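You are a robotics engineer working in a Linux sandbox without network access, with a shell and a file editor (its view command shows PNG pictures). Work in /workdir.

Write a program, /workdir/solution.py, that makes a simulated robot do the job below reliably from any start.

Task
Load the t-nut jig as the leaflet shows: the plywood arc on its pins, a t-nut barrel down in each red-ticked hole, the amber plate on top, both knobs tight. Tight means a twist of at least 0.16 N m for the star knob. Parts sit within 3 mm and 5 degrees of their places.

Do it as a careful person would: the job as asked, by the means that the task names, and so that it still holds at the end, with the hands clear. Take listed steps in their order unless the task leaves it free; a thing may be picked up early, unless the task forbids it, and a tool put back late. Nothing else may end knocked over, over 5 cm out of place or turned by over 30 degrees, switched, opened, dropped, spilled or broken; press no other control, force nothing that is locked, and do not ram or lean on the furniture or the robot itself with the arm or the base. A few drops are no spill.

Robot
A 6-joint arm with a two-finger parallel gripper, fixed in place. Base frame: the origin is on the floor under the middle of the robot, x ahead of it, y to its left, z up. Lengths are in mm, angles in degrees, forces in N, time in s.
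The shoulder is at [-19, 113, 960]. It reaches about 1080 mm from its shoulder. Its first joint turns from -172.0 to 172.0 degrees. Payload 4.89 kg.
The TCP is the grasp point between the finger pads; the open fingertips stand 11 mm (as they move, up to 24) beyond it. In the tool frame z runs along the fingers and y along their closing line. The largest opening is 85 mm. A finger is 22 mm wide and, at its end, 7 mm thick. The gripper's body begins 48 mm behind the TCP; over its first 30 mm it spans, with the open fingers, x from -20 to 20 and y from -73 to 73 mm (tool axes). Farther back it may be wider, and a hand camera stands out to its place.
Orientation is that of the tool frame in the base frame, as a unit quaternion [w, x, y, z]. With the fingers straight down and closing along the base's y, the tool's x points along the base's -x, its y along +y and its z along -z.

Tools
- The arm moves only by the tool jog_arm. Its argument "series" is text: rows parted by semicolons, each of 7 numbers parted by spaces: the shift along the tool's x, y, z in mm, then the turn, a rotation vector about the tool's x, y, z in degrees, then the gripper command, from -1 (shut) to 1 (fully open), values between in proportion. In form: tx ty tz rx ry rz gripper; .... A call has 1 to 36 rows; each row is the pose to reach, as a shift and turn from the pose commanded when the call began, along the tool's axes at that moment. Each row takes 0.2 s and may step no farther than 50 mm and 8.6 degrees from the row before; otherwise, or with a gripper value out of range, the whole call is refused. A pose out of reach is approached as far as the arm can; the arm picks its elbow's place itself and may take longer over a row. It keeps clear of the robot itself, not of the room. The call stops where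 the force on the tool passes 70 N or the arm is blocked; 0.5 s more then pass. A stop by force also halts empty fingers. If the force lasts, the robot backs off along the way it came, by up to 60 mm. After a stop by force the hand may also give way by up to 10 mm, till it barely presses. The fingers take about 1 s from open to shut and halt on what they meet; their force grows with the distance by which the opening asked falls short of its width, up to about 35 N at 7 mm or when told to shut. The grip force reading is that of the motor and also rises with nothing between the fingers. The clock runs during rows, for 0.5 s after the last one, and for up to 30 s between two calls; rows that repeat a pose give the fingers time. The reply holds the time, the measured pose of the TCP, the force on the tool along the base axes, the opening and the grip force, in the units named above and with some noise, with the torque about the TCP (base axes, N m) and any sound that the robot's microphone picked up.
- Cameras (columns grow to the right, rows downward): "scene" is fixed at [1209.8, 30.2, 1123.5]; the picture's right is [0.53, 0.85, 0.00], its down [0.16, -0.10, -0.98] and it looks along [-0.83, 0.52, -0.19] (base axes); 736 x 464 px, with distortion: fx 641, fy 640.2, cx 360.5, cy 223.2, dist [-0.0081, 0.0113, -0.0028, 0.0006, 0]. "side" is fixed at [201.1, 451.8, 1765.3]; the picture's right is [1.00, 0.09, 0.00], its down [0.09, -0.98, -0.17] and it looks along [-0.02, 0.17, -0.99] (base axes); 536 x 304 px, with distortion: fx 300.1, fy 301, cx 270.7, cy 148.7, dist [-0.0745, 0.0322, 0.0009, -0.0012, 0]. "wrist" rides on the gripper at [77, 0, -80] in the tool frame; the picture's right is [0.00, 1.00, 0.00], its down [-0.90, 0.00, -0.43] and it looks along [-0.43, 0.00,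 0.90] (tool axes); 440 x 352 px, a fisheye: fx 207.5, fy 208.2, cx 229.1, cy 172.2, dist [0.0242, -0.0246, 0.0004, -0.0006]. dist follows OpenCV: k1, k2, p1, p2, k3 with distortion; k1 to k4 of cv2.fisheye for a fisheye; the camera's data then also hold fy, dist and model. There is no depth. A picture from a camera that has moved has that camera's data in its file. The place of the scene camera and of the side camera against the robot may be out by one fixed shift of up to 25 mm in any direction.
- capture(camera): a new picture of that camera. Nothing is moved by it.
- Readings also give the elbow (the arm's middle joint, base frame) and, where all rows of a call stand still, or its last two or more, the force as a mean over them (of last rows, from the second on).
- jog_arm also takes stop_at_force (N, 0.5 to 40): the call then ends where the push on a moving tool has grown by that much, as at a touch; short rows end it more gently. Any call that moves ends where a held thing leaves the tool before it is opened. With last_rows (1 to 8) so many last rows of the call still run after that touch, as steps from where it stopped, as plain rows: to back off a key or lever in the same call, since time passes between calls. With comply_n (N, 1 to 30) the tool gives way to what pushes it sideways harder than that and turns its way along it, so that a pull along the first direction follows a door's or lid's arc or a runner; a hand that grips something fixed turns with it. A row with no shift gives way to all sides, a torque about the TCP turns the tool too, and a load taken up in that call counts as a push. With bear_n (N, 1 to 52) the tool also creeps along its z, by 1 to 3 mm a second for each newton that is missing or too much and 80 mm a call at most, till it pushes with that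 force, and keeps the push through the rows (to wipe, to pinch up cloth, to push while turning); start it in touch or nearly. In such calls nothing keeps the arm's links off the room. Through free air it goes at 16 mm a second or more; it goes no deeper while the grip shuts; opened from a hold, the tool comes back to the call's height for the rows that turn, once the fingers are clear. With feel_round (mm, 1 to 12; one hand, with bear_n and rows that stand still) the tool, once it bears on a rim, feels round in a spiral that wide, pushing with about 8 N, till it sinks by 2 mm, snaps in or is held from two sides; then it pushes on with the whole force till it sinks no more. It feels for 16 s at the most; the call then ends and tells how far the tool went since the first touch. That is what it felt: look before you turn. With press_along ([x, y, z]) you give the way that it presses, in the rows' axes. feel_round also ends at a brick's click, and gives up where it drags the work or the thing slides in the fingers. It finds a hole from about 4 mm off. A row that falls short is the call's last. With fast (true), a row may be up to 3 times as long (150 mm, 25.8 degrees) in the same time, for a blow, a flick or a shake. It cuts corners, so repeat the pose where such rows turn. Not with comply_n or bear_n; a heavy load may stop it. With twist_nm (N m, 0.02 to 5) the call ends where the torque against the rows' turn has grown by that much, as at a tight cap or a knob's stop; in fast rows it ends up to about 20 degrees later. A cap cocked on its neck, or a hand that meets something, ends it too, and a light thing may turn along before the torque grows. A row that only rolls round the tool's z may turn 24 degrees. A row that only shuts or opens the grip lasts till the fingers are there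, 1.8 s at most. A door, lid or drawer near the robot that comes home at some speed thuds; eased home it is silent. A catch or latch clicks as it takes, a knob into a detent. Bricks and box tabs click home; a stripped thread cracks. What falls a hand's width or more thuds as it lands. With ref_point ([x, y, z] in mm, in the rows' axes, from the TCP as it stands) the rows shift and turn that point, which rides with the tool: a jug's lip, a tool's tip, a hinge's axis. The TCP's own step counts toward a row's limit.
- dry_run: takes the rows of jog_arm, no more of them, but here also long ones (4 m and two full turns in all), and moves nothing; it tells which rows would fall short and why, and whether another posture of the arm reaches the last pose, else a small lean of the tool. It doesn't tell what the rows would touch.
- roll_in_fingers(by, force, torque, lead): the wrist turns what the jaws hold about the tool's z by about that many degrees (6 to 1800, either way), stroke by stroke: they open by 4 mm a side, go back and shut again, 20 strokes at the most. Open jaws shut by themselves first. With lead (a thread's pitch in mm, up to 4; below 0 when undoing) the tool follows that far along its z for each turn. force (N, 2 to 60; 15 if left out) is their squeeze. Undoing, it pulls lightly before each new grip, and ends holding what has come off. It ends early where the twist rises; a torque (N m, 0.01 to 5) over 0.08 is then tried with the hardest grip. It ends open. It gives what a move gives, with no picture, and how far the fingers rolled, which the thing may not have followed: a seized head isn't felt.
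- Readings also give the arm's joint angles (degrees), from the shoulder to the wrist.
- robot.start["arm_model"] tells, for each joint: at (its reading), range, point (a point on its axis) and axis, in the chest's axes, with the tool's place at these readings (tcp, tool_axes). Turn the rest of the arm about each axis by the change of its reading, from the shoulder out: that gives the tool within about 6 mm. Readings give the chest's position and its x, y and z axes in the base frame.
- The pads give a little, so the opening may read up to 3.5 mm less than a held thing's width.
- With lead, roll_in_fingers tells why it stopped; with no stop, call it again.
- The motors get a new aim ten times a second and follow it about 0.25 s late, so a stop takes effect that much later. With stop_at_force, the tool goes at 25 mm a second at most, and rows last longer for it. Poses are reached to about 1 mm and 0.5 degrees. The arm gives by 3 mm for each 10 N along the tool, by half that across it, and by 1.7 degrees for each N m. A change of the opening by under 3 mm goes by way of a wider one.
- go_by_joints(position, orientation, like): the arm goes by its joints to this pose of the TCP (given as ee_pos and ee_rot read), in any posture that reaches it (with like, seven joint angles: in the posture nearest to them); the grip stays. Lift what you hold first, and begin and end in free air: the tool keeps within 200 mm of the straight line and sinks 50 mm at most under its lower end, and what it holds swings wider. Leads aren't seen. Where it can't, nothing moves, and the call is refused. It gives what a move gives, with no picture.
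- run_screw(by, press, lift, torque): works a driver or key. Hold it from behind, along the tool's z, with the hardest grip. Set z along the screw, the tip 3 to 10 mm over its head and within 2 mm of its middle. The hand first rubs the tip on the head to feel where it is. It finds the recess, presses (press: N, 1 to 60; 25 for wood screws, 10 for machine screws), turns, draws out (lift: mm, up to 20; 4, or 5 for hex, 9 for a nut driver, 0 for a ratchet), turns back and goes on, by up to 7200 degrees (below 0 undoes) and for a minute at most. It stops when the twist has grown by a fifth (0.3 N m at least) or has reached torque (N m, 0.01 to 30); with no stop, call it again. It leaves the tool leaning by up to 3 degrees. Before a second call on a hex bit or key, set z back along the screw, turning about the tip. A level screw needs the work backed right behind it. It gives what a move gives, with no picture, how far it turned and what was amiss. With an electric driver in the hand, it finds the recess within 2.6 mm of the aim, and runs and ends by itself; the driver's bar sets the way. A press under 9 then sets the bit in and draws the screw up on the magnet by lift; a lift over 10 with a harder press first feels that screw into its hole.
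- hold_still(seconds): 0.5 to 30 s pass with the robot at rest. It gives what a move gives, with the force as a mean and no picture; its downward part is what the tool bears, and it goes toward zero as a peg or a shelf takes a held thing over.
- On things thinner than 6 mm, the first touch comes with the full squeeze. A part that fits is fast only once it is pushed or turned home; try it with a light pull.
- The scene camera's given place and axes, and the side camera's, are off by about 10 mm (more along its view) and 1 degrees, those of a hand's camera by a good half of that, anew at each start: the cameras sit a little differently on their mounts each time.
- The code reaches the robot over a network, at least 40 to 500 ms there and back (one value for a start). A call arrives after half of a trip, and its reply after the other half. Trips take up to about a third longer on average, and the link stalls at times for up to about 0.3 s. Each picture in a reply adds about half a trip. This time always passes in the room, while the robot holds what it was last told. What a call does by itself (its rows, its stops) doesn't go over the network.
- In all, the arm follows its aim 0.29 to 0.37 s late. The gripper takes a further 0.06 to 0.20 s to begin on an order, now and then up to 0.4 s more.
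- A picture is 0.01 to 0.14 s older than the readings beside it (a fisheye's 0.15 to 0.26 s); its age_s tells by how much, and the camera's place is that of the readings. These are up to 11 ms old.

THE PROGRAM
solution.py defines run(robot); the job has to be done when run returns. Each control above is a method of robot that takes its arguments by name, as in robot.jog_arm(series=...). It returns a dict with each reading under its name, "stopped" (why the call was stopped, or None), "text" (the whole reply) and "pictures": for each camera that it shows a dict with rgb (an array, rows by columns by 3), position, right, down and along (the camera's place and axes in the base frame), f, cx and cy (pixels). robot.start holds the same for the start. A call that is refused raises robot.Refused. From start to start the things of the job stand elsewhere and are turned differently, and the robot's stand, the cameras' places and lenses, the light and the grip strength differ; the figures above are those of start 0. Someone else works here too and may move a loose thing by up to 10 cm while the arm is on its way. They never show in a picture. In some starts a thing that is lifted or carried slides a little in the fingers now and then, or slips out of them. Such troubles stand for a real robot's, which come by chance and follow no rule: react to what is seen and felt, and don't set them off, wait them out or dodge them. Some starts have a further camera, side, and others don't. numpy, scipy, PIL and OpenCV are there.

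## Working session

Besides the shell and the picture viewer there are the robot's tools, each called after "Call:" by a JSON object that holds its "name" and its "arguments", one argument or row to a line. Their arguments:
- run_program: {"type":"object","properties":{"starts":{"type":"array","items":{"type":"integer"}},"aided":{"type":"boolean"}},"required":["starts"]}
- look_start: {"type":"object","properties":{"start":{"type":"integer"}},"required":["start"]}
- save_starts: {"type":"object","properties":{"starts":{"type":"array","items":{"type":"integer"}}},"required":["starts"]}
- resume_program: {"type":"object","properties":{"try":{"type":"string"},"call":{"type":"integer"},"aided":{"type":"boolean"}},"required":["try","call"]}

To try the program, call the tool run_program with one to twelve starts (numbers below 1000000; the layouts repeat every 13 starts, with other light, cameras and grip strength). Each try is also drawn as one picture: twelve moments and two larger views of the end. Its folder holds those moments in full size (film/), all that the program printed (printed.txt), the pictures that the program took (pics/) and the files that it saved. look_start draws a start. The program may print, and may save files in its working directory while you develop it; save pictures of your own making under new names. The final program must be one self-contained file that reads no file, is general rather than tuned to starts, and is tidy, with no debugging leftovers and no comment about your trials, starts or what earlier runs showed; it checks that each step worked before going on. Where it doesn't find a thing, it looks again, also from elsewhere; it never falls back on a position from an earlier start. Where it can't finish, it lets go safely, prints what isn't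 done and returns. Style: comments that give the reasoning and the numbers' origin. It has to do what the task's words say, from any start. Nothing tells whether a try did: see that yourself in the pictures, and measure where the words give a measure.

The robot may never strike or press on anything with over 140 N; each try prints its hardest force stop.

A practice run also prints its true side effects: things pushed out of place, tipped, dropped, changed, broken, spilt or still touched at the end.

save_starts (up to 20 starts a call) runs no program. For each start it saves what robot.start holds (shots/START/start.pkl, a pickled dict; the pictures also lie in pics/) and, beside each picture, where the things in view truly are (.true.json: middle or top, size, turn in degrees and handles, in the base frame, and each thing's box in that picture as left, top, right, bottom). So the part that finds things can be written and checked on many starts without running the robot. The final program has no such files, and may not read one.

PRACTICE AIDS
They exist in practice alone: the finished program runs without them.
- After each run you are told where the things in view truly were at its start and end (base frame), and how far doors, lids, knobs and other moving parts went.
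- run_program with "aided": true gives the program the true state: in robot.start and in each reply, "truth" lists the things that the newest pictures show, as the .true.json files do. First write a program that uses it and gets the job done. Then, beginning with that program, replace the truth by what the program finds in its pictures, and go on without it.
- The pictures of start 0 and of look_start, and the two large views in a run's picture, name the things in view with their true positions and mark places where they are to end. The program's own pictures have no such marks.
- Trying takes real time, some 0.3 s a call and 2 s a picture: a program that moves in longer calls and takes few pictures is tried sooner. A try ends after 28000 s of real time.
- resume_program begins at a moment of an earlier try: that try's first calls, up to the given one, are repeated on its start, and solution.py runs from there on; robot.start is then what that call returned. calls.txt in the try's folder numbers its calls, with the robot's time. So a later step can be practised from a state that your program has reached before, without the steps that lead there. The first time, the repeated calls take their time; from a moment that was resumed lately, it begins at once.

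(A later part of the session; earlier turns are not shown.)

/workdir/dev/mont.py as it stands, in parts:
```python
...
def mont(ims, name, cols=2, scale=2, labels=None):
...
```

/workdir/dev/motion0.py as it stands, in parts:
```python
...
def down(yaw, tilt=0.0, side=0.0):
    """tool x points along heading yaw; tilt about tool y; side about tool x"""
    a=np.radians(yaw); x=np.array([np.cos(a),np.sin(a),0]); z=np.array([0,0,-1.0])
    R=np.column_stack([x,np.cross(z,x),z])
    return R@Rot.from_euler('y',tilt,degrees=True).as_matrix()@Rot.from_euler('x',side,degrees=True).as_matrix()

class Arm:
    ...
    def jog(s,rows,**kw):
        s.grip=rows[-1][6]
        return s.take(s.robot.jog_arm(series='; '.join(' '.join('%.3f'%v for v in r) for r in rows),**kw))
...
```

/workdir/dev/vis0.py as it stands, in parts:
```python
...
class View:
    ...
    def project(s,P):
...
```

```bash
cd /workdir; cat runs/005_start0/printed.txt | cut -c1-170
```

```text
arrive [399.5 699.4 801.2] [-0.08 -0.08 -0.16] [0.2, 0.5, -1.3] 85.5 0.1 4.7 None
hold [399.4 699.4 801.4] [-0.08 -0.08 -0.16] [-0.1, 0.8, -0.5] 85.5 0.1 5.9 None
hold [399.4 699.4 801.4] [-0.08 -0.08 -0.16] [0.0, 0.1, -0.6] 85.5 0.0 7.2 None
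hold [399.4 699.4 801.4] [-0.08 -0.08 -0.16] [0.2, 0.5, -0.5] 85.5 0.1 8.4 None
zero [399.4 699.4 801.4] [-0.08 -0.08 -0.16] [0.2, -0.4, 0.2] 85.5 0.0 9.5 None
zero [399.4 699.4 801.4] [-0.08 -0.08 -0.16] [0.9, 1.0, 0.0] 85.5 0.1 10.6 None
zero [399.4 699.4 801.4] [-0.08 -0.08 -0.16] [-0.1, 0.2, 0.4] 85.5 0.0 11.7 None
x+.3 [400.4 698.9 801.5] [-0.08 -0.08 -0.16] [0.7, -0.6, 0.2] 85.5 0.0 13.0 None
x+.3 [400.3 698.9 801.5] [-0.08 -0.08 -0.16] [-0.8, 0.5, 0.1] 85.5 0.0 14.3 None
x+.3 [400.3 698.9 801.5] [-0.08 -0.08 -0.16] [0.2, 0.2, -0.5] 85.5 0.1 15.6 None
x+.3 [399.6 698.3 800.6] [-0.08 -0.08 -0.16] [1.4, -0.6, -0.3] 85.5 0.0 16.9 None
x-.3 [399.6 698.3 800.6] [-0.08 -0.08 -0.16] [0.0, 0.8, -0.3] 85.5 0.0 18.4 None
x-.3 [401.  698.4 800.4] [-0.08 -0.08 -0.16] [0.9, -0.3, 0.1] 85.5 0.1 19.6 None
x-.3 [401.  698.4 800.5] [-0.08 -0.08 -0.16] [-0.3, 0.5, -0.2] 85.5 0.0 20.9 None
x-.3 [400.7 699.5 800.4] [-0.08 -0.08 -0.16] [0.8, 0.6, -0.4] 85.5 0.1 22.3 None
z+5 [400.8 699.3 796.5] [-0.08 -0.08 -0.16] [0.7, -0.4, -1.1] 85.5 0.0 23.6 None
z+5 [400.4 698.6 791.8] [-0.08 -0.08 -0.16] [-0.1, -0.7, 0.3] 85.5 0.1 24.9 None
z+5 [400.5 699.2 785.8] [-0.08 -0.08 -0.16] [-0.2, -0.7, 0.1] 85.5 0.2 26.2 None
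z-5 [400.5 699.4 790.7] [-0.08 -0.08 -0.16] [-0.3, -0.5, -0.2] 85.5 0.1 27.5 None
z-5 [400.5 699.2 796. ] [-0.08 -0.08 -0.16] [0.4, 1.7, -0.3] 85.5 0.1 28.8 None
z-5 [400.8 700.  801.1] [-0.08 -0.08 -0.16] [-0.2, 0.6, -0.2] 85.5 0.0 30.1 None
y+20 [382.1 698.  801.2] [-0.08 -0.08 -0.16] [0.8, 0.0, 0.4] 85.5 0.0 31.5 None
y+20 [362.5 699.  800.6] [-0.08 -0.08 -0.16] [-0.1, 0.0, -1.0] 85.5 0.1 32.8 None
y+20 [342.3 699.3 799.7] [-0.08 -0.08 -0.16] [1.1, -0.3, -1.1] 85.5 0.0 34.1 None
y-20 [361.8 698.7 800.2] [-0.08 -0.08 -0.16] [0.8, 0.5, -1.2] 85.5 0.0 35.4 None
y-20 [382.2 699.2 800. ] [-0.08 -0.08 -0.16] [-0.4, 0.3, -0.3] 85.5 0.0 36.7 None
y-20 [401.2 698.8 800.4] [-0.08 -0.08 -0.16] [0.3, 0.4, -0.5] 85.5 0.1 38.1 None
servo [399.6 699.7 800.5] [ 0.   -0.16  0.4 ] [0.4, -0.1, -0.6] 85.5 0.1 39.2 None
servo [400.  700.6 799.2] [-0.32  0.32 -0.08] [-0.1, 0.5, -0.1] 85.5 0.1 40.3 None
servo [399.4 699.8 800.7] [ 0.4   0.24 -0.08] [-0.1, -0.6, 0.0] 85.5 0.0 41.4 None
servo [400.  700.3 800.5] [-0.08 -0.08 -0.08] [0.4, -1.2, -0.6] 85.5 0.1 42.5 None
grip 1.0 [400.2 699.4 775.7] [ 0.   -0.16 -0.08] [-0.3, -0.3, -0.2] 85.5 0.0 44.7 None
touch [400.4 700.1 750.8] [ 0.   -0.16 -0.08] [0.2, 0.1, 0.6] 85.5 0.0 51.2 stopped in row 27: the force on the tool changed by as much as was asked; the commanded pose n
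hold [400.4 700.1 750.8] [ 0.   -0.16 -0.08] [0.4, -0.6, 1.7] 85.5 0.2 52.5 None
grip 0.6 [399.9 700.6 774.7] [-0.32  0.32 -0.08] [0.6, -0.9, 0.6] 68.4 0.0 56.5 None
touch [401.1 700.5 756.6] [-0.08 -0.08 -0.08] [0.1, 0.5, 1.3] 68.4 0.2 61.8 stopped in row 21: the force on the tool changed by as much as was asked; the commanded pose n
hold [401.1 700.4 756.6] [-0.08 -0.08 -0.08] [0.1, 0.3, 0.2] 68.4 0.4 63.1 None
grip 0.3 [399.9 701.  775.4] [ 0.   -0.16 -0.08] [-0.1, 0.0, -0.5] 55.3 0.1 67.0 None
touch [400.  700.2 760. ] [ 0.    0.   -0.08] [-0.3, 0.9, 0.3] 55.3 0.0 72.0 stopped in row 19: the force on the tool changed by as much as was asked; the commanded pose 
hold [400.  700.2 760. ] [ 0.   -0.16 -0.08] [0.5, 0.8, -0.1] 55.3 0.0 73.2 None
grip 0.0 [400.1 700.6 775.8] [-0.32  0.32 -0.16] [0.2, -0.4, 0.0] 42.5 0.1 77.1 None
touch [399.3 700.9 762.2] [-0.24  0.41 -0.16] [0.1, 0.2, -0.4] 42.5 0.7 81.6 stopped in row 17: the force on the tool changed by as much as was asked; the commanded pose 
hold [399.4 700.9 762.2] [-0.32  0.32 -0.16] [0.5, 0.1, -0.6] 42.5 0.0 82.8 None
grip -0.3 [399.8 699.6 774.8] [ 0.   -0.16 -0.08] [-0.4, -0.9, -0.5] 30.7 0.1 86.8 None
touch [400.7 699.2 763.8] [0.32 0.16 0.32] [-0.1, -0.7, 1.1] 30.7 0.4 91.0 stopped in row 15: the force on the tool changed by as much as was asked; the commanded pose no
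hold [400.7 699.2 763.8] [0.32 0.16 0.32] [-0.2, -0.6, 0.0] 30.7 0.1 92.2 None
grip -0.5 [400.4 700.4 775.2] [-0.08 -0.08 -0.16] [0.7, 0.4, -0.6] 21.1 0.1 96.2 None
touch [400.2 700.1 764. ] [0.24 0.08 0.24] [-0.2, 0.9, 0.9] 21.1 0.0 100.3 stopped in row 15: the force on the tool changed by as much as was asked; the commanded pose no
hold [400.2 700.1 764. ] [0.24 0.08 0.24] [0.1, 0.1, -0.6] 21.1 0.1 101.5 None
grip -1.0 [400.2 700.  775.5] [0.24 0.08 0.16] [-0.2, -0.3, 0.4] 0.0 25.1 105.5 None
touch [399.8 699.9 763.9] [0.24 0.08 0.16] [-0.6, 0.1, 0.4] 0.0 24.8 109.4 stopped in row 14: the force on the tool changed by as much as was asked; the commanded pose no
hold [399.  700.2 764.1] [0.24 0.08 0.16] [-0.6, -0.5, -0.4] 0.0 25.7 110.7 None
t: 109.4
ee_pos: [399.8, 699.9, 763.9]
ee_rot: [0.001, -0.706, 0.708, -0.002]
contact_force: [-0.6, 0.1, 0.4]
ft_torque: [0.02, -0.02, 0.04]
gripper_width: 0.0
finger_force: 24.8
joint angles: [54.2, 52.5, 0.0, 70.4, 122.9, 90.2, -35.6]
elbow: [250.8, 278.8, 1219.9]
joints allow a turn about the tool's z of: [210.0, -140.0]
chest position: [0.1, 0.0, 960.0]
chest axes: [[1.0, 0.0, 0.0], [0.0, 1.0, 0.0], [0.0, 0.0, 1.0]]
stopped in row 14: the force on the tool changed by as much as was asked; the commanded pose now lies on the row's line, as far along as the tool got
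```

```bash
cd /workdir; cat dev/motion0.py > solution.py; cat >> solution.py <<'E'

def run(robot):
    np.set_printoptions(suppress=True,linewidth=150,precision=2)
    a=Arm(robot)
    pc=a.p.copy(); Rc=a.R.copy(); rec=[]
    def go(tag,p,R=None,rep=1,step=45,**kw):
        nonlocal pc,Rc
        R=Rc if R is None else R
        d=Rc.T@(np.asarray(p,float)-pc); rv=Rot.from_matrix(Rc.T@R).as_rotvec(degrees=True)
        n=max(1,int(np.ceil(max(np.linalg.norm(d)/step,np.linalg.norm(rv)/8))))
        rows=[np.r_[d*k/n,rv*k/n,1] for k in range(1,n+1)]; rows+=rows[-1:]*rep
        a.jog(rows,**kw); pc=np.array(p,float); Rc=R
        e=a.p-pc; er=Rot.from_matrix(Rc.T@a.R).as_rotvec(degrees=True)
        rec.append((tag,pc.copy(),e,er))
    go('arr',[400,700,900],down(-90))
    for k in range(10): go('far',[400-300*(k%2),700,880])
    for k in range(10): go('turn',[400,700,880],down(-90+40*(k%2)))
    go('arr',[400,700,880],down(-90))
    for k in range(16): go('z1',pc+[0,0,-1.0])
    for k in range(16): go('z.2',pc+[0,0,-.2])
    for k in range(16): go('z3',pc+[0,0,-3.0])
    for k in range(16): go('z+-3',pc+[0,0,3.0*(-1)**k])
    for k in range(10): go('z3slow',pc+[0,0,3.0*(-1)**k],step=0.3)
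    for k in range(10): go('z3force',pc+[0,0,3.0*(-1)**k],stop_at_force=10)
    for k in range(10): go('comply',pc+[0,0,3.0*(-1)**k],comply_n=3)
    for k in range(10): go('r.1',pc,Rc@Rot.from_euler('z',0.1,degrees=True).as_matrix())
    pickle.dump(rec,open('rec.pkl','wb'))
E
```

```text
(no output)
```

Call:
{"name": "run_program", "arguments": {
  "starts": [0]
}}

```text
start 0: the program ran to its end; ended at 207 s after 126 calls; force stops 0; side effects: none; picture: runs/006_start0/film.png
truly, at the start (base frame, mm): drilled plywood arc middle [-5.0, 595.0, 747.0], turned 5.0 degrees; long t-nut middle [152.0, 571.0, 747.0], turned 85.0 degrees; long t-nut middle [102.0, 555.0, 748.0], turned 55.0 degrees; long t-nut middle [108.0, 621.0, 748.0], turned 160.0 degrees; long t-nut middle [164.0, 535.0, 747.0], turned 126.0 degrees; long t-nut middle [-25.0, 679.0, 748.0], turned 130.0 degrees; long t-nut middle [112.0, 859.0, 748.0], turned -41.0 degrees; amber pressure plate middle [301.0, 565.0, 745.0], turned 177.0 degrees; star knob middle [475.0, 862.0, 753.0], turned -97.0 degrees; star knob middle [192.0, 645.0, 753.0], turned 15.0 degrees; black spacer middle [580.0, 661.0, 765.0], turned 0.0 degrees
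truly, at the end (base frame, mm): drilled plywood arc middle [-5.0, 595.0, 747.0], turned 5.0 degrees; long t-nut middle [152.0, 571.0, 747.0], turned 85.0 degrees; long t-nut middle [102.0, 555.0, 748.0], turned 55.0 degrees; long t-nut middle [108.0, 621.0, 748.0], turned 160.0 degrees; long t-nut middle [164.0, 535.0, 747.0], turned 126.0 degrees; long t-nut middle [-25.0, 679.0, 748.0], turned 130.0 degrees; long t-nut middle [112.0, 859.0, 748.0], turned -41.0 degrees; amber pressure plate middle [301.0, 565.0, 745.0], turned 177.0 degrees; star knob middle [475.0, 862.0, 753.0], turned -97.0 degrees; star knob middle [192.0, 645.0, 753.0], turned 15.0 degrees; end bushing middle [580.0, 709.0, 767.0], turned 0.0 degrees; black spacer middle [580.0, 661.0, 765.0], turned 0.0 degrees; middle bushing middle [580.0, 757.0, 770.0], turned 0.0 degrees; left peg board middle [580.0, 733.0, 760.0], turned 0.0 degrees; purple pen blank middle [580.0, 805.0, 784.0], turned 0.0 degrees; leaflet middle [269.0, 1035.0, 873.0], turned 9.0 degrees
```

```bash
cd /workdir; python3 -c "
import pickle,numpy as np,itertools
np.set_printoptions(suppress=True,linewidth=200,precision=1)
r=pickle.load(open('runs/006_start0/rec.pkl','rb'))
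for k,g in itertools.groupby(r,lambda x:x[0]):
    g=list(g); print(k); print(np.array([x[2] for x in g]).T); 
    if k in('turn','r.1','far'): print(np.array([x[3] for x in g]).T)
"
```

```text
arr
[[-0.8]
 [ 0.6]
 [-0.3]]
far
[[-0.5 -0.2  0.3  1.4  0.1 -2.3 -1.2 -0.5  3.1 -0.5]
 [ 0.6  0.1 -0.3  1.7  0.9  1.1  0.3  0.6 -1.6  1.1]
 [-0.2 -0.8 -0.8  0.9 -0.6 -0.2 -0.6 -0.6 -0.7  0.3]]
[[ 0.2  0.2  0.2  0.2  0.2  0.2  0.2  0.2  0.2  0.2]
 [ 0.  -0.1  0.  -0.1  0.  -0.1  0.  -0.1  0.  -0.1]
 [ 0.   0.   0.   0.   0.   0.   0.   0.   0.   0. ]]
turn
[[-1.1 -0.5 -0.6 -0.4 -0.5 -0.6  0.3  0.3 -0.4 -0.4]
 [ 1.7 -0.1 -0.1 -0.3 -0.1 -0.1 -0.3 -0.1  0.1  0.6]
 [ 0.8 -0.3 -0.1  0.7 -0.4 -0.4 -0.4  0.6  0.3 -0.8]]
[[ 0.2  0.1  0.1  0.1  0.2  0.1  0.2  0.1  0.1  0.1]
 [ 0.  -0.  -0.1 -0.   0.  -0.   0.  -0.  -0.1 -0. ]
 [ 0.  -0.1 -0.2  0.1  0.1 -0.   0.1  0.1  0.2  0.1]]
arr
[[-0.4]
 [ 0.6]
 [ 0.3]]
z1
[[-0.4 -0.3 -0.3 -0.4 -0.7 -0.9 -0.5 -0.5 -0.5 -1.1 -1.  -0.5 -0.4 -0.7 -0.6 -0.6]
 [ 0.4  0.5  0.5  0.2 -0.4 -0.6  0.2  0.3  0.3 -0.6 -0.5  0.1  0.   0.4  0.3  0.3]
 [-0.1  0.1  0.  -0.1  0.1 -0.1  0.3  0.2  1.2  0.3  0.4  0.2  0.3 -0.7 -0.7  0.4]]
z.2
[[-0.6 -0.6  0.6  0.5  0.3  0.3 -0.5 -0.4 -0.4 -0.5 -0.6 -0.6 -0.6  0.   0.   0. ]
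 [ 0.3  0.3 -0.2 -0.1 -0.1 -0.1  0.1  0.   0.   0.   0.3  0.4  0.4 -0.1  0.   0. ]
 [ 0.5  0.7 -0.3 -0.1 -0.6 -0.4 -0.4 -0.1  0.1  0.3 -0.4 -0.1  0.1 -0.4 -0.1  0.1]]
z3
[[-0.1 -0.1 -0.7 -0.6 -0.6 -0.7 -1.3 -1.3 -1.2 -1.2 -0.4 -0.2  0.   0.  -1.2 -1.2]
 [-0.2  0.  -0.8 -0.7 -0.8 -0.7 -0.4  0.  -0.3 -0.1 -0.7  0.2  0.   0.2 -0.3 -0.3]
 [ 0.4  0.3  0.2  0.1  0.1  0.4  0.3  0.3  0.2 -0.8  0.2 -0.5  0.4 -0.4 -0.4 -0.7]]
z+-3
[[-0.3 -0.2  0.2  0.3  0.3  0.1  0.1  0.2 -0.5 -0.3  0.4  0.1 -1.1 -0.1 -0.3 -0.2]
 [-0.8 -1.   0.1  0.  -0.1 -0.1 -0.1  0.  -1.1 -0.7  0.4  0.2  0.   0.3  0.1  0.4]
 [-0.7 -0.2 -0.5  0.3 -0.2 -0.3 -0.1  0.  -0.2  0.   0.2  0.1 -0.1  0.   0.1  0.1]]
z3slow
[[ 0.5 -0.4  0.3  0.3  0.4  0.3  0.3 -0.4  0.2  0.2]
 [-0.2  0.3 -0.1  0.   0.1  0.  -0.1 -0.7  0.3 -0.1]
 [ 0.5 -0.5 -0.3  0.3 -0.4 -0.6 -0.5 -0.6  0.6  0.2]]
z3force
[[-0.3 -0.6 -0.4 -0.6 -0.5  0.  -0.2 -0.1 -0.3  0. ]
 [-1.  -0.7 -0.6 -0.8  0.1  0.1  0.1  0.   0.2  0.1]
 [ 0.1  0.2  0.3  0.1  0.   0.2 -0.2 -0.1  0.   0.1]]
comply
[[-0.2 -0.1 -0.2 -0.1 -0.3 -0.2 -0.1 -0.1 -0.2 -0.2]
 [ 0.   0.1  0.2  0.1 -0.2  0.2  0.2  0.3  0.4  0.3]
 [-0.2  0.1  0.1  0.  -0.1  0.   0.2  0.  -0.1  0.1]]
r.1
[[-0.2 -0.2 -0.2 -0.2 -0.2 -0.2 -0.3 -0.2 -0.3 -0.2]
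 [ 0.3  0.3  0.3  0.3  0.3  0.3  0.3  0.3  0.3  0.3]
 [ 0.1  0.1  0.1  0.1  0.1  0.1  0.1  0.1  0.1  0.1]]
[[ 0.1  0.1  0.1  0.1  0.1  0.1  0.1  0.1  0.1  0.1]
 [-0.1 -0.1 -0.1 -0.1 -0.1 -0.1 -0.1 -0.1 -0.1 -0.1]
 [ 0.2  0.1  0.  -0.1 -0.2  0.   0.1  0.  -0.1 -0.2]]
```

```bash
cd /workdir; cat > /tmp/c.py <<'E'
import sys; sys.path.insert(0,'dev')
from vis0 import *; from mont import mont
np.set_printoptions(suppress=True,linewidth=150,precision=2)
L=pickle.load(open('runs/004_start0/log.pkl','rb'))
corr,pts=pickle.load(open('dev/c0.pkl','rb')); corr[:3]+=6.75*np.array([0,.43,-.903]); print(corr)
V=[View(l['pic'],corr) for l in L]
def virt(v,P,size=40,res=0.1):
    d=P-v.C; d/=np.linalg.norm(d); r=np.cross(d,[0,0,1.]); r/=np.linalg.norm(r); u=np.cross(r,d)
    g=(np.arange(int(size/res))+.5)*res-size/2; X,Y=np.meshgrid(g,-g)
    px=v.project(P+X[...,None]*r+Y[...,None]*u).astype(np.float32)
    im=cv2.remap(v.rgb,px[...,0],px[...,1],cv2.INTER_CUBIC)[:,:,::-1].copy()
    D=np.linalg.norm(P-v.C)
    def pr(Q):
        q=Q-v.C; s=D/(q@d); return np.stack([(q@r*s+size/2)/res,(size/2-q@u*s)/res],-1)
    return im,pr
def ring(im,pr,c,r,col=(0,255,0)):
    t=np.linspace(0,2*np.pi,25); q=pr(np.array(c)+r*np.stack([np.cos(t),np.sin(t),0*t],1))
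    for a in q: cv2.circle(im,tuple(int(round(x)) for x in a),1,col,-1)
ims=[]
cx,cy=150.2,760.68
for s,ids in ((-1,(4,5,6,9,10,12)),(1,(4,5,6,7,8,9))):
    for i in ids:
        c=np.array([cx+s*76.93,cy-14.5,758]); im,pr=virt(V[i],c+[0,0,6],30); ring(im,pr,c,3.5); ring(im,pr,c+[0,0,13],2.5,(0,0,255)); ims.append(im)
for s,ids in ((-1,(4,5,9,10,11,12)),(1,(4,5,6,7,8,9))):
    for i in ids:
        c=np.array([cx+s*115,cy+11,758]); im,pr=virt(V[i],c+[0,0,25],60,.2); ring(im,pr,c,4); ring(im,pr,c+[0,0,52],3.5,(0,0,255)); ims.append(im)
mont(ims,'v/a.png',6,1)
E
python3 /tmp/c.py
```

```text
[-4.68  3.99  0.46 -0.97  0.12  0.07]
```

View /workdir/v/a.png

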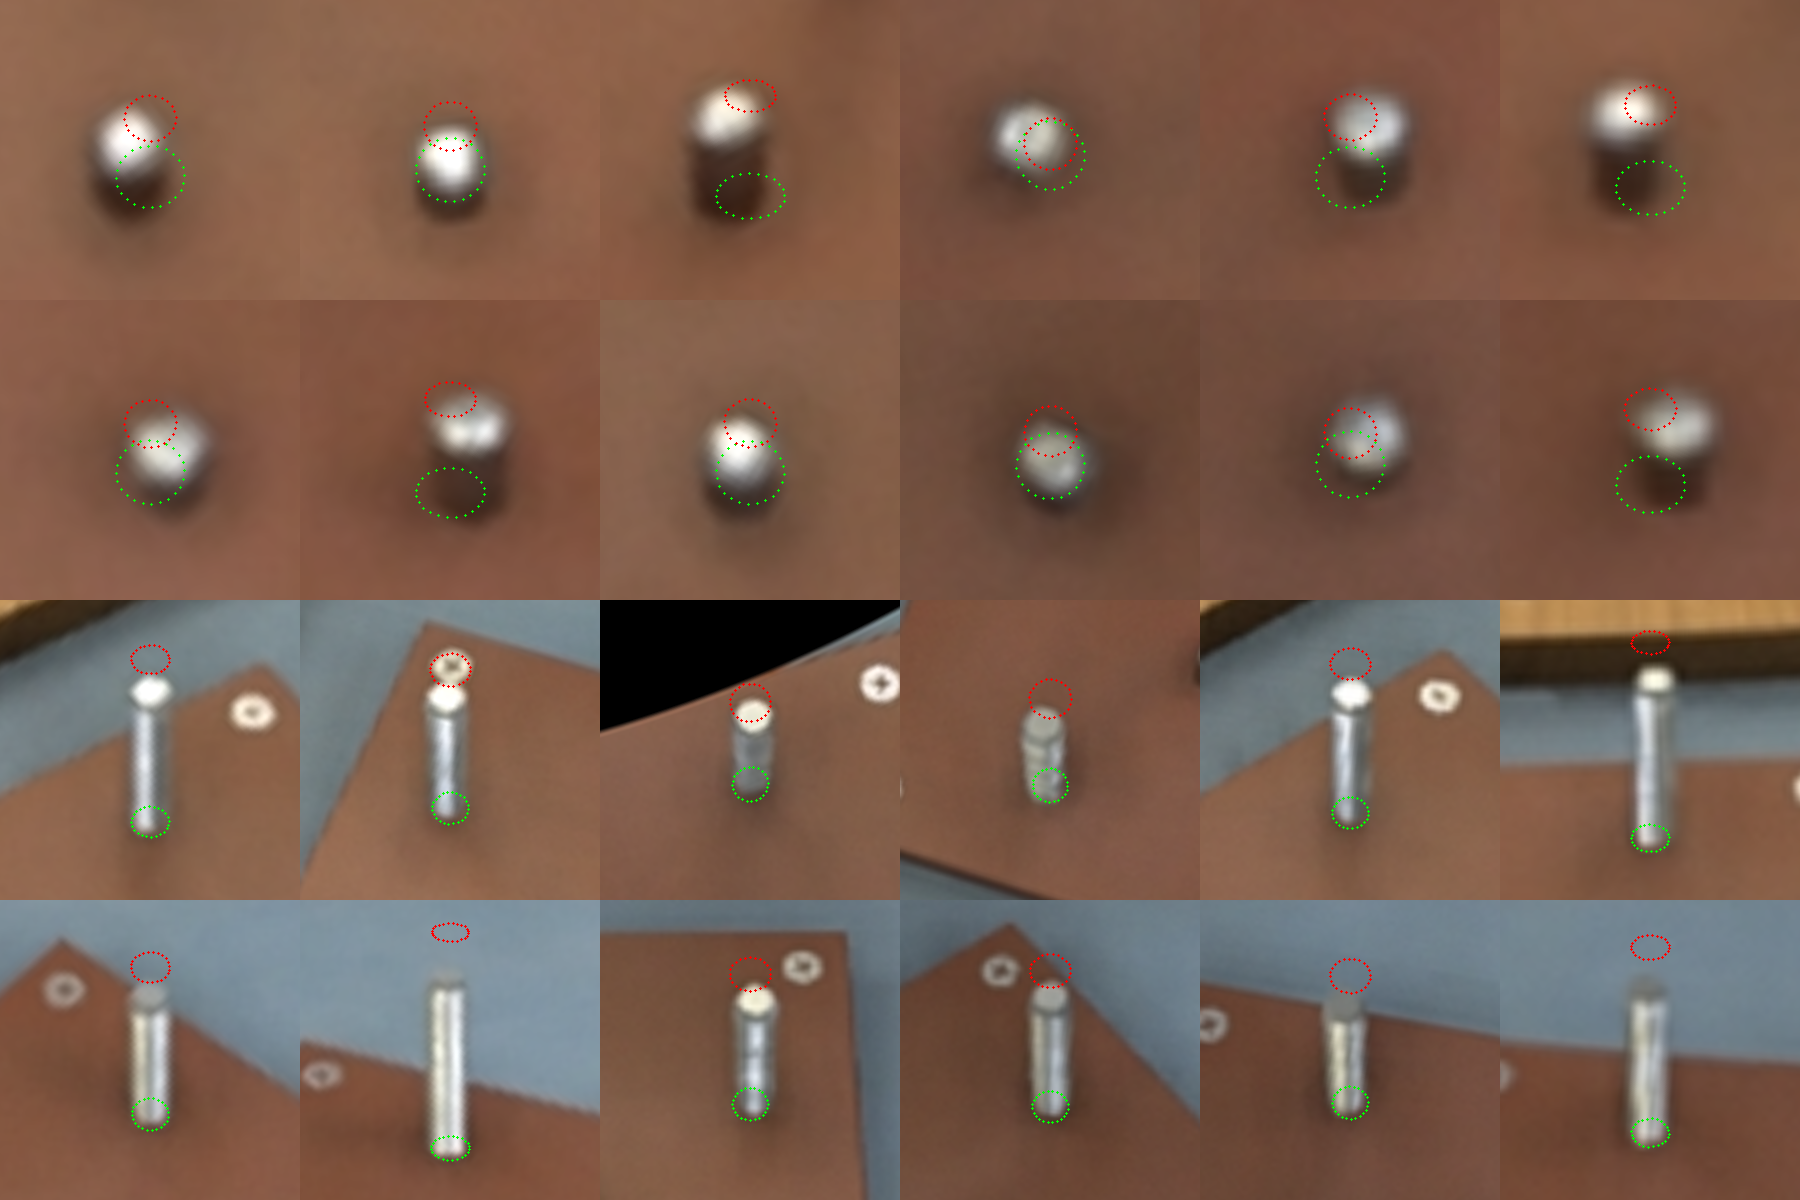

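```bash
cd /workdir; cat >> dev/vis0.py <<'E'
def virt(v,P,size=40,res=0.1):
    P=np.asarray(P,float)
    d=P-v.C; d/=np.linalg.norm(d); r=np.cross(d,[0,0,1.]); r/=np.linalg.norm(r); u=np.cross(r,d)
    g=(np.arange(int(size/res))+.5)*res-size/2; X,Y=np.meshgrid(g,-g)
    W=P+X[...,None]*r+Y[...,None]*u
    px=v.project(W).astype(np.float32)
    im=cv2.remap(v.rgb,px[...,0],px[...,1],cv2.INTER_CUBIC)[:,:,::-1].copy()
    D=np.linalg.norm(P-v.C)
    def pr(Q):
        q=Q-v.C; s=D/(q@d); return np.stack([(q@r*s+size/2)/res,(size/2-q@u*s)/res],-1)
    return im,pr,W
def ring(im,pr,c,r,col=(0,255,0),a=(1,0,0),b=(0,1,0)):
    t=np.linspace(0,2*np.pi,25); q=pr(np.array(c)+r*(np.cos(t)[:,None]*np.array(a)+np.sin(t)[:,None]*np.array(b)))
    for a in q: cv2.circle(im,tuple(int(round(x)) for x in a),1,col,-1)
def tri(rays):
    A=np.zeros((3,3)); b=np.zeros(3)
    for c,p in rays:
        d=(p-c)/np.linalg.norm(p-c); M=np.eye(3)-np.outer(d,d); A+=M; b+=M@c
    x=np.linalg.solve(A,b)
    return x,[float(np.linalg.norm(np.cross(x-c,(p-c)/np.linalg.norm(p-c))).round(2)) for c,p in rays]
E
cat > /tmp/c.py <<'E'
import sys; sys.path.insert(0,'dev')
from vis0 import *; from mont import mont
np.set_printoptions(suppress=True,linewidth=150,precision=2)
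L=pickle.load(open('runs/004_start0/log.pkl','rb'))
corr=np.array([-4.68,3.99,0.46,-0.97,0.12,0.07])
V=[View(l['pic'],corr) for l in L]
cx,cy=150.2,760.68
for s,ids in ((-1,(4,5,6,9,10,11,12)),(1,(4,5,6,7,8,9,12))):
    rays=[]
    for i in ids:
        c=np.array([cx+s*76.93,cy-14.5,758]); im,pr,W=virt(V[i],c+[0,0,6],30)
        g=im[...,0].astype(float); m=g>np.median(g)+35
        rays.append((V[i].C,W[m].mean(0)))
    x,e=tri(rays); print(x-[cx,cy,758],e)
picks={-1:[(150,691),(446,695),(753,715),(1044,722),(1351,694),(1654,680)],1:[(149,996),(448,978),(756,999),(1050,997),(1343,1008),(1647,990)]}
for s,ids in ((-1,(4,5,9,10,11,12)),(1,(4,5,6,7,8,9))):
    rays=[]
    for i,(u,v) in zip(ids,picks[s]):
        c=np.array([cx+s*115,cy+11,758]); im,pr,W=virt(V[i],c+[0,0,25],60,.2)
        rays.append((V[i].C,W[v%300,u%300]))
    x,e=tri(rays); print(x-[cx,cy,758],e)
ims=[]
for P,ids in (([152,571,748],(15,16,17,18,19,20)),([164,535,748],(15,16,17,18,19,20)),([102,555,748],(15,16,17,18,19,20))):
    for i in ids: ims.append(virt(V[i],P,45,.15)[0])
for i in (5,8,15,16,17,19): ims.append(virt(V[i],[192,645,753],60,.2)[0])
mont(ims,'v/a.png',6,1)
E
python3 /tmp/c.py
```

```text
[-77.07 -16.87  10.85] [0.17, 0.19, 0.06, 0.16, 0.28, 0.28, 0.34]
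[ 76.87 -16.8   10.32] [0.19, 0.06, 0.31, 0.22, 0.22, 0.47, 0.1]
[-115.87   11.87   41.93] [0.32, 0.34, 0.15, 0.11, 0.24, 0.13]
[115.88  12.09  40.85] [0.26, 0.39, 0.71, 0.44, 0.89, 0.71]
```

View /workdir/v/a.png

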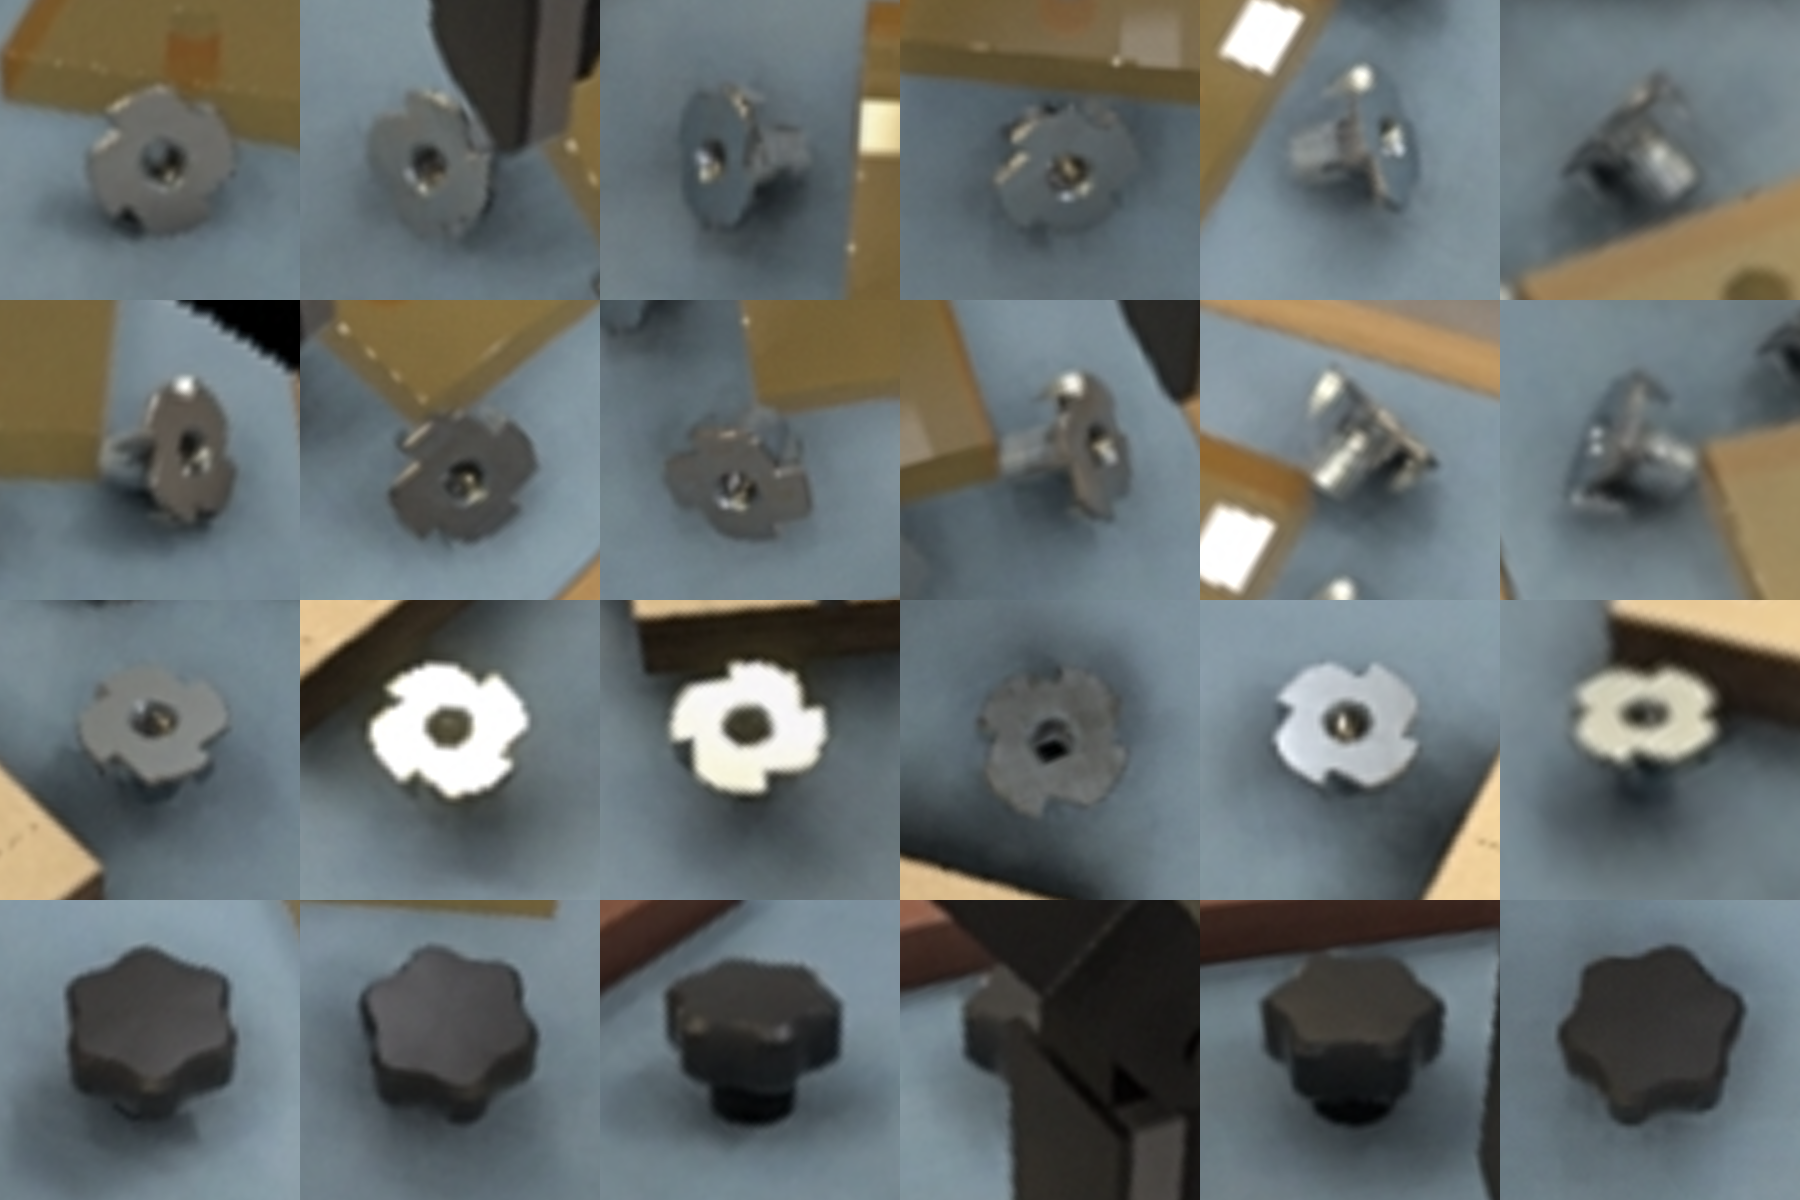

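```bash
cd /workdir; cat > dev/motion1.py <<'E'
import numpy as np, pickle, time
from scipy.spatial.transform import Rotation as Rot
np.set_printoptions(suppress=True,linewidth=150,precision=2)
def quat_R(q): return Rot.from_quat([q[1],q[2],q[3],q[0]]).as_matrix()
def rot(ax,d): return Rot.from_euler(ax,d,degrees=True).as_matrix()
def down(yaw, tilt=0.0, side=0.0):
    a=np.radians(yaw); x=np.array([np.cos(a),np.sin(a),0]); z=np.array([0,0,-1.0])
    return np.column_stack([x,np.cross(z,x),z])@rot('y',tilt)@rot('x',side)
def reach(w): return 11+np.sqrt(57.5**2-(w/2-5.7)**2)-44.2
class Arm:
    def __init__(s, robot):
        s.robot=robot; s.take(robot.start); s.log=[]; s.pc=s.p.copy(); s.Rc=s.R.copy()
        s.w=0 if s.r['finger_force']>5 else s.r['gripper_width']
    def take(s,r):
        s.r=r; s.p=np.array(r['ee_pos'],float); s.R=quat_R(r['ee_rot']); return r
    def jog(s,rows,**kw):
        g=np.clip(s.w/42.5-1,-1,1)
        return s.take(s.robot.jog_arm(series='; '.join(' '.join('%.3f'%v for v in list(r)+[g]) for r in rows),**kw))
    def move(s,p,R=None,step=45,turn=8,rep=0,w=None,**kw):
        R=s.Rc if R is None else R; p=np.array(p,float)
        if w is not None: s.w=w
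        d=s.Rc.T@(p-s.pc); rv=Rot.from_matrix(s.Rc.T@R).as_rotvec(degrees=True)
        n=max(1,int(np.ceil(max(np.linalg.norm(d)/step,np.linalg.norm(rv)/turn))))
        n=min(n,36-rep)
        rows=[np.r_[d,rv]*k/n for k in range(1,n+1)]; rows+=rows[-1:]*rep
        r=s.jog(rows,**kw)
        if r['stopped'] or 'bear_n' in kw or 'comply_n' in kw: s.pc=s.p.copy(); s.Rc=R if 'comply_n' not in kw else s.R
        else: s.pc=p; s.Rc=R
        return r
    def grip(s,w): s.w=w; return s.jog([np.zeros(6)]*2)
    def hold(s,t=.5): return s.take(s.robot.hold_still(seconds=t))
    def show(s,tag):
        r=s.r; print(tag,s.p,'F',r['contact_force'],r['ft_torque'],'w',r['gripper_width'],r['finger_force'],'t',r['t'],(r['stopped'] or '')[:150],[(k,v) for k,v in r.items() if 'sound' in k or 'hear' in k])
    def truth(s,name,near=None):
        for t in s.r.get('truth',[]):
            if name in t['name'] and (near is None or np.linalg.norm(np.array(t['centre'][:2])-np.array(near)[:2])<30): print('    true',t['name'],t['centre'],t['yaw'],t['tilt'])
    def shot(s,cam='wrist',tag=''):
        r=s.robot.capture(camera=cam); s.r['truth']=r.get('truth',[])
        s.log.append(dict(tag=tag,p=s.p.copy(),R=s.R.copy(),cam=cam,pic=r['pictures'][cam],w=s.r['gripper_width'],reply={k:v for k,v in r.items() if k!='pictures'}))
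        s.save(); return r
    def save(s,name='log.pkl'): pickle.dump(s.log,open(name,'wb'))
E
cat dev/motion1.py > solution.py; cat >> solution.py <<'E'
B=np.array([150.2,760.68,0])
def hole(col,k):
    a=np.radians(22.5*col); r=119.1+12.67*k
    return B+[r*np.sin(a),r*np.cos(a)-119.1,0]
def run(robot):
    a=Arm(robot)
    n=np.array([-np.sin(np.radians(5.5)),np.cos(np.radians(5.5)),0]); g=np.array([-3.93,591.57,0])+19*n
    R=down(5.5)
    a.move(g+[0,0,900],R); a.move(g+[0,0,790],R,w=72,rep=1); a.move(g+[0,0,761.8],step=10,rep=1); a.show('at arc')
    a.grip(0); a.show('grip'); a.shot(tag='arc grip'); a.truth('arc')
    a.move(g+[0,0,850],step=20,rep=1); a.show('lift'); a.shot(tag='arc lift'); a.truth('arc')
    t=B+[0,19,0]
    a.move(t+[0,0,850],down(0)); a.move(t+[0,0,761.8+18+17],rep=2); a.show('over'); a.shot(tag='arc over'); a.truth('arc')
    a.move(t+[0,0,761.8+18-1],step=2,comply_n=3,stop_at_force=12); a.show('down'); a.hold(); a.show('hold'); a.shot(tag='arc down'); a.truth('arc')
    a.grip(70); a.move(a.pc+[0,0,80],step=20,rep=1); a.shot(tag='arc left'); a.truth('arc')
    for nut,yaw,(c,k) in (([-25,679],0,(0,3)),([108,621],-90,(0,1)),([102,555],0,(1,0))):
        p=np.array(nut+[0.]); a.move(p+[0,0,860],down(yaw),w=32); a.move(p+[0,0,800],rep=2); a.shot(tag='nut'); a.move(p+[0,0,775],step=10,rep=1); a.show('at nut')
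        a.grip(0); a.show('grip'); a.move(p+[0,0,860],step=20,rep=1); a.show('lift'); a.shot(tag='nut lift'); a.truth('t-nut',p)
        h=hole(c,k); a.move(h+[0,0,860],down(-90-22.5*c)); a.move(h+[0,0,775+33+4],rep=2); a.show('over'); a.shot(tag='nut over'); a.truth('t-nut',h)
        a.move(h+[0,0,775+33-12],step=1.5,comply_n=2,stop_at_force=8); a.show('down'); a.hold(); a.show('hold'); a.shot(tag='nut down'); a.truth('t-nut',h)
        a.grip(30); a.move(a.pc+[0,0,60],step=20,rep=1); a.shot(tag='nut left'); a.truth('t-nut',h)
    p=np.array([301,565,0.]); a.move(p+[0,0,870],down(-3),w=72); a.move(p+[0,0,790],rep=1); a.move(p+[0,0,761.5],step=10,rep=1); a.grip(0); a.show('grip'); a.shot(tag='plate grip'); a.truth('plate')
    a.move(p+[0,0,880],step=20,rep=1); a.shot(tag='plate lift'); a.truth('plate')
    t=B+[0,12,0]; a.move(t+[0,0,880],down(0)); a.move(t+[0,0,761.5+60+5],rep=2); a.show('over'); a.shot(tag='plate over'); a.truth('plate')
    a.move(t+[0,0,761.5+33],step=2,comply_n=3,stop_at_force=12); a.show('down'); a.hold(); a.show('hold'); a.shot(tag='plate down'); a.truth('plate')
    a.grip(70); a.move(a.pc+[0,0,80],step=20,rep=1); a.shot(tag='plate left'); a.truth('plate')
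    p=np.array([192,645,0.]); a.move(p+[0,0,880],down(-165),w=48); a.move(p+[0,0,810],rep=2); a.shot(tag='knob'); a.move(p+[0,0,775],step=10,rep=1); a.grip(0); a.show('grip'); a.truth('knob',p)
    a.move(p+[0,0,880],step=20,rep=1); a.shot(tag='knob lift'); a.truth('knob',p)
    t=B+[116,12,0]; a.move(t+[0,0,880],down(-90)); a.move(t+[0,0,775+60+5],rep=2); a.show('over'); a.shot(tag='knob over'); a.truth('knob',t)
    a.move(t+[0,0,775+45],step=1.5,comply_n=3,stop_at_force=8); a.show('down'); a.hold(); a.show('hold'); a.shot(tag='knob down'); a.truth('knob',t)
    for k in range(2):
        r=a.take(robot.roll_in_fingers(by=1800,force=20,torque=0.3,lead=1.25)); print(r['text']); a.shot(tag='knob rolled'); a.truth('knob',t)
E
```

```text
(no output)
```

Call:
{"name": "run_program", "arguments": {
  "starts": [0],
  "aided": true
}}

```text
start 0: the program ran to its end; ended at 274 s after 97 calls; force stops 0; side effects: none; picture: runs/007_start0/film.png
truly, at the start (base frame, mm): drilled plywood arc middle [-5.0, 595.0, 747.0], turned 5.0 degrees; long t-nut middle [152.0, 571.0, 747.0], turned 85.0 degrees; long t-nut middle [102.0, 555.0, 748.0], turned 55.0 degrees; long t-nut middle [108.0, 621.0, 748.0], turned 160.0 degrees; long t-nut middle [164.0, 535.0, 747.0], turned 126.0 degrees; long t-nut middle [-25.0, 679.0, 748.0], turned 130.0 degrees; long t-nut middle [112.0, 859.0, 748.0], turned -41.0 degrees; amber pressure plate middle [301.0, 565.0, 745.0], turned 177.0 degrees; star knob middle [475.0, 862.0, 753.0], turned -97.0 degrees; star knob middle [192.0, 645.0, 753.0], turned 15.0 degrees; black spacer middle [580.0, 661.0, 765.0], turned 0.0 degrees
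truly, at the end (base frame, mm): drilled plywood arc middle [-5.0, 595.0, 747.0], turned 5.0 degrees; long t-nut middle [152.0, 571.0, 747.0], turned 85.0 degrees; long t-nut middle [102.0, 555.0, 748.0], turned 55.0 degrees; long t-nut middle [108.0, 621.0, 748.0], turned 160.0 degrees; long t-nut middle [164.0, 535.0, 747.0], turned 126.0 degrees; long t-nut middle [-25.0, 679.0, 748.0], turned 130.0 degrees; long t-nut middle [112.0, 859.0, 748.0], turned -41.0 degrees; amber pressure plate middle [301.0, 565.0, 745.0], turned 177.0 degrees; star knob middle [475.0, 862.0, 753.0], turned -97.0 degrees; star knob middle [266.0, 773.0, 805.0], turned -89.0 degrees; leaflet middle [269.0, 1035.0, 873.0], turned 9.0 degrees; purple pen blank middle [580.0, 805.0, 784.0], turned 0.0 degrees; middle bushing middle [580.0, 757.0, 770.0], turned 0.0 degrees; left peg board middle [580.0, 733.0, 760.0], turned 0.0 degrees; end bushing middle [580.0, 709.0, 767.0], turned 0.0 degrees; black spacer middle [580.0, 661.0, 765.0], turned 0.0 degrees
, 0.01] w 0.1 28.1 t 82.7  []
down [112.2 495.1 832.9] F [-0.5, -1.3, -0.7] [0.01, -0.01, 0.02] w 0.1 28.2 t 86.2  []
hold [112.2 495.1 833. ] F [-0.4, -1.3, 0.2] [-0.01, 0.0, 0.01] w 0.1 28.2 t 87.5  []
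grip [113.3 496.1 785. ] F [0.0, 0.8, 0.1] [0.0, -0.01, -0.01] w 0.1 27.8 t 100.5  []
    true amber pressure plate [301.0, 565.0, 745.0] 177.0 0
    true amber pressure plate [301.0, 565.0, 745.0] 177.0 0
over [106.1 491.  848.8] F [0.2, 0.4, -0.1] [0.02, 0.0, -0.02] w 0.1 28.2 t 106.3  []
    true amber pressure plate [301.0, 565.0, 745.0] 177.0 0
down [105.6 491.3 816.8] F [-0.1, -0.3, 0.0] [-0.03, 0.01, -0.01] w 0.1 28.2 t 110.8  []
hold [105.6 491.3 816.9] F [-0.2, -0.3, 0.4] [0.02, 0.01, 0.02] w 0.1 27.8 t 112.1  []
    true amber pressure plate [301.0, 565.0, 745.0] 177.0 0
    true amber pressure plate [301.0, 565.0, 745.0] 177.0 0
grip [191.1 644.3 773.3] F [-1.1, -0.3, -0.1] [0.0, 0.0, -0.01] w 35.0 33.8 t 127.1  []
    true star knob [192.0, 644.0, 753.0] 15.0 0
    true star knob [194.0, 645.0, 858.0] 15.0 0
over [266.6 771.6 838.3] F [0.5, 0.0, -0.6] [0.0, 0.01, 0.01] w 35.0 34.1 t 134.2  []
    true star knob [267.0, 772.0, 818.0] 90.0 0
down [265.8 771.9 833.1] F [-1.3, 1.0, 0.8] [-0.01, 0.03, -0.01] w 35.0 33.9 t 137.0 stopped in row 9: the force on the tool changed by as much as was asked; the commanded pose now lies on the row's line, as far along as the tool got []
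hold [265.8 771.9 833.1] F [0.2, 0.7, 0.0] [0.02, 0.01, -0.01] w 35.0 33.2 t 138.3  []
    true star knob [266.0, 773.0, 812.0] 90.0 0
t: 206.8
ee_pos: [266.0, 773.0, 830.6]
ee_rot: [0.001, 0.704, 0.71, -0.001]
contact_force: [0.0, 0.5, -0.1]
mean force: [-0.05, -0.09, -0.03]
ft_torque: [0.0, -0.02, -0.01]
gripper_width: 51.5
finger_force: 0.1
joint angles: [65.4, 50.8, 0.0, 62.7, 113.4, 90.0, 155.0]
elbow: [190.8, 300.9, 1230.7]
chest position: [0.1, 0.0, 960.0]
chest axes: [[1.0, 0.0, 0.0], [0.0, 1.0, 0.0], [0.0, 0.0, 1.0]]
fingers rolled: 1080.0
strokes: 7
    true star knob [266.0, 773.0, 809.0] 91.0 0
t: 273.2
ee_pos: [266.1, 773.1, 828.4]
ee_rot: [-0.006, 0.7, 0.714, -0.002]
contact_force: [0.1, 0.2, -0.2]
mean force: [-0.13, 0.13, -0.28]
ft_torque: [-0.02, 0.02, -0.04]
gripper_width: 51.5
finger_force: 0.1
joint angles: [65.2, 50.8, 0.0, 63.0, 113.8, 89.2, 154.1]
elbow: [190.3, 300.9, 1227.9]
chest position: [0.1, 0.0, 960.0]
chest axes: [[1.0, 0.0, 0.0], [0.0, 1.0, 0.0], [0.0, 0.0, 1.0]]
fingers rolled: 900.0
strokes: 6
    true star knob [266.0, 773.0, 805.0] -89.0 0
```

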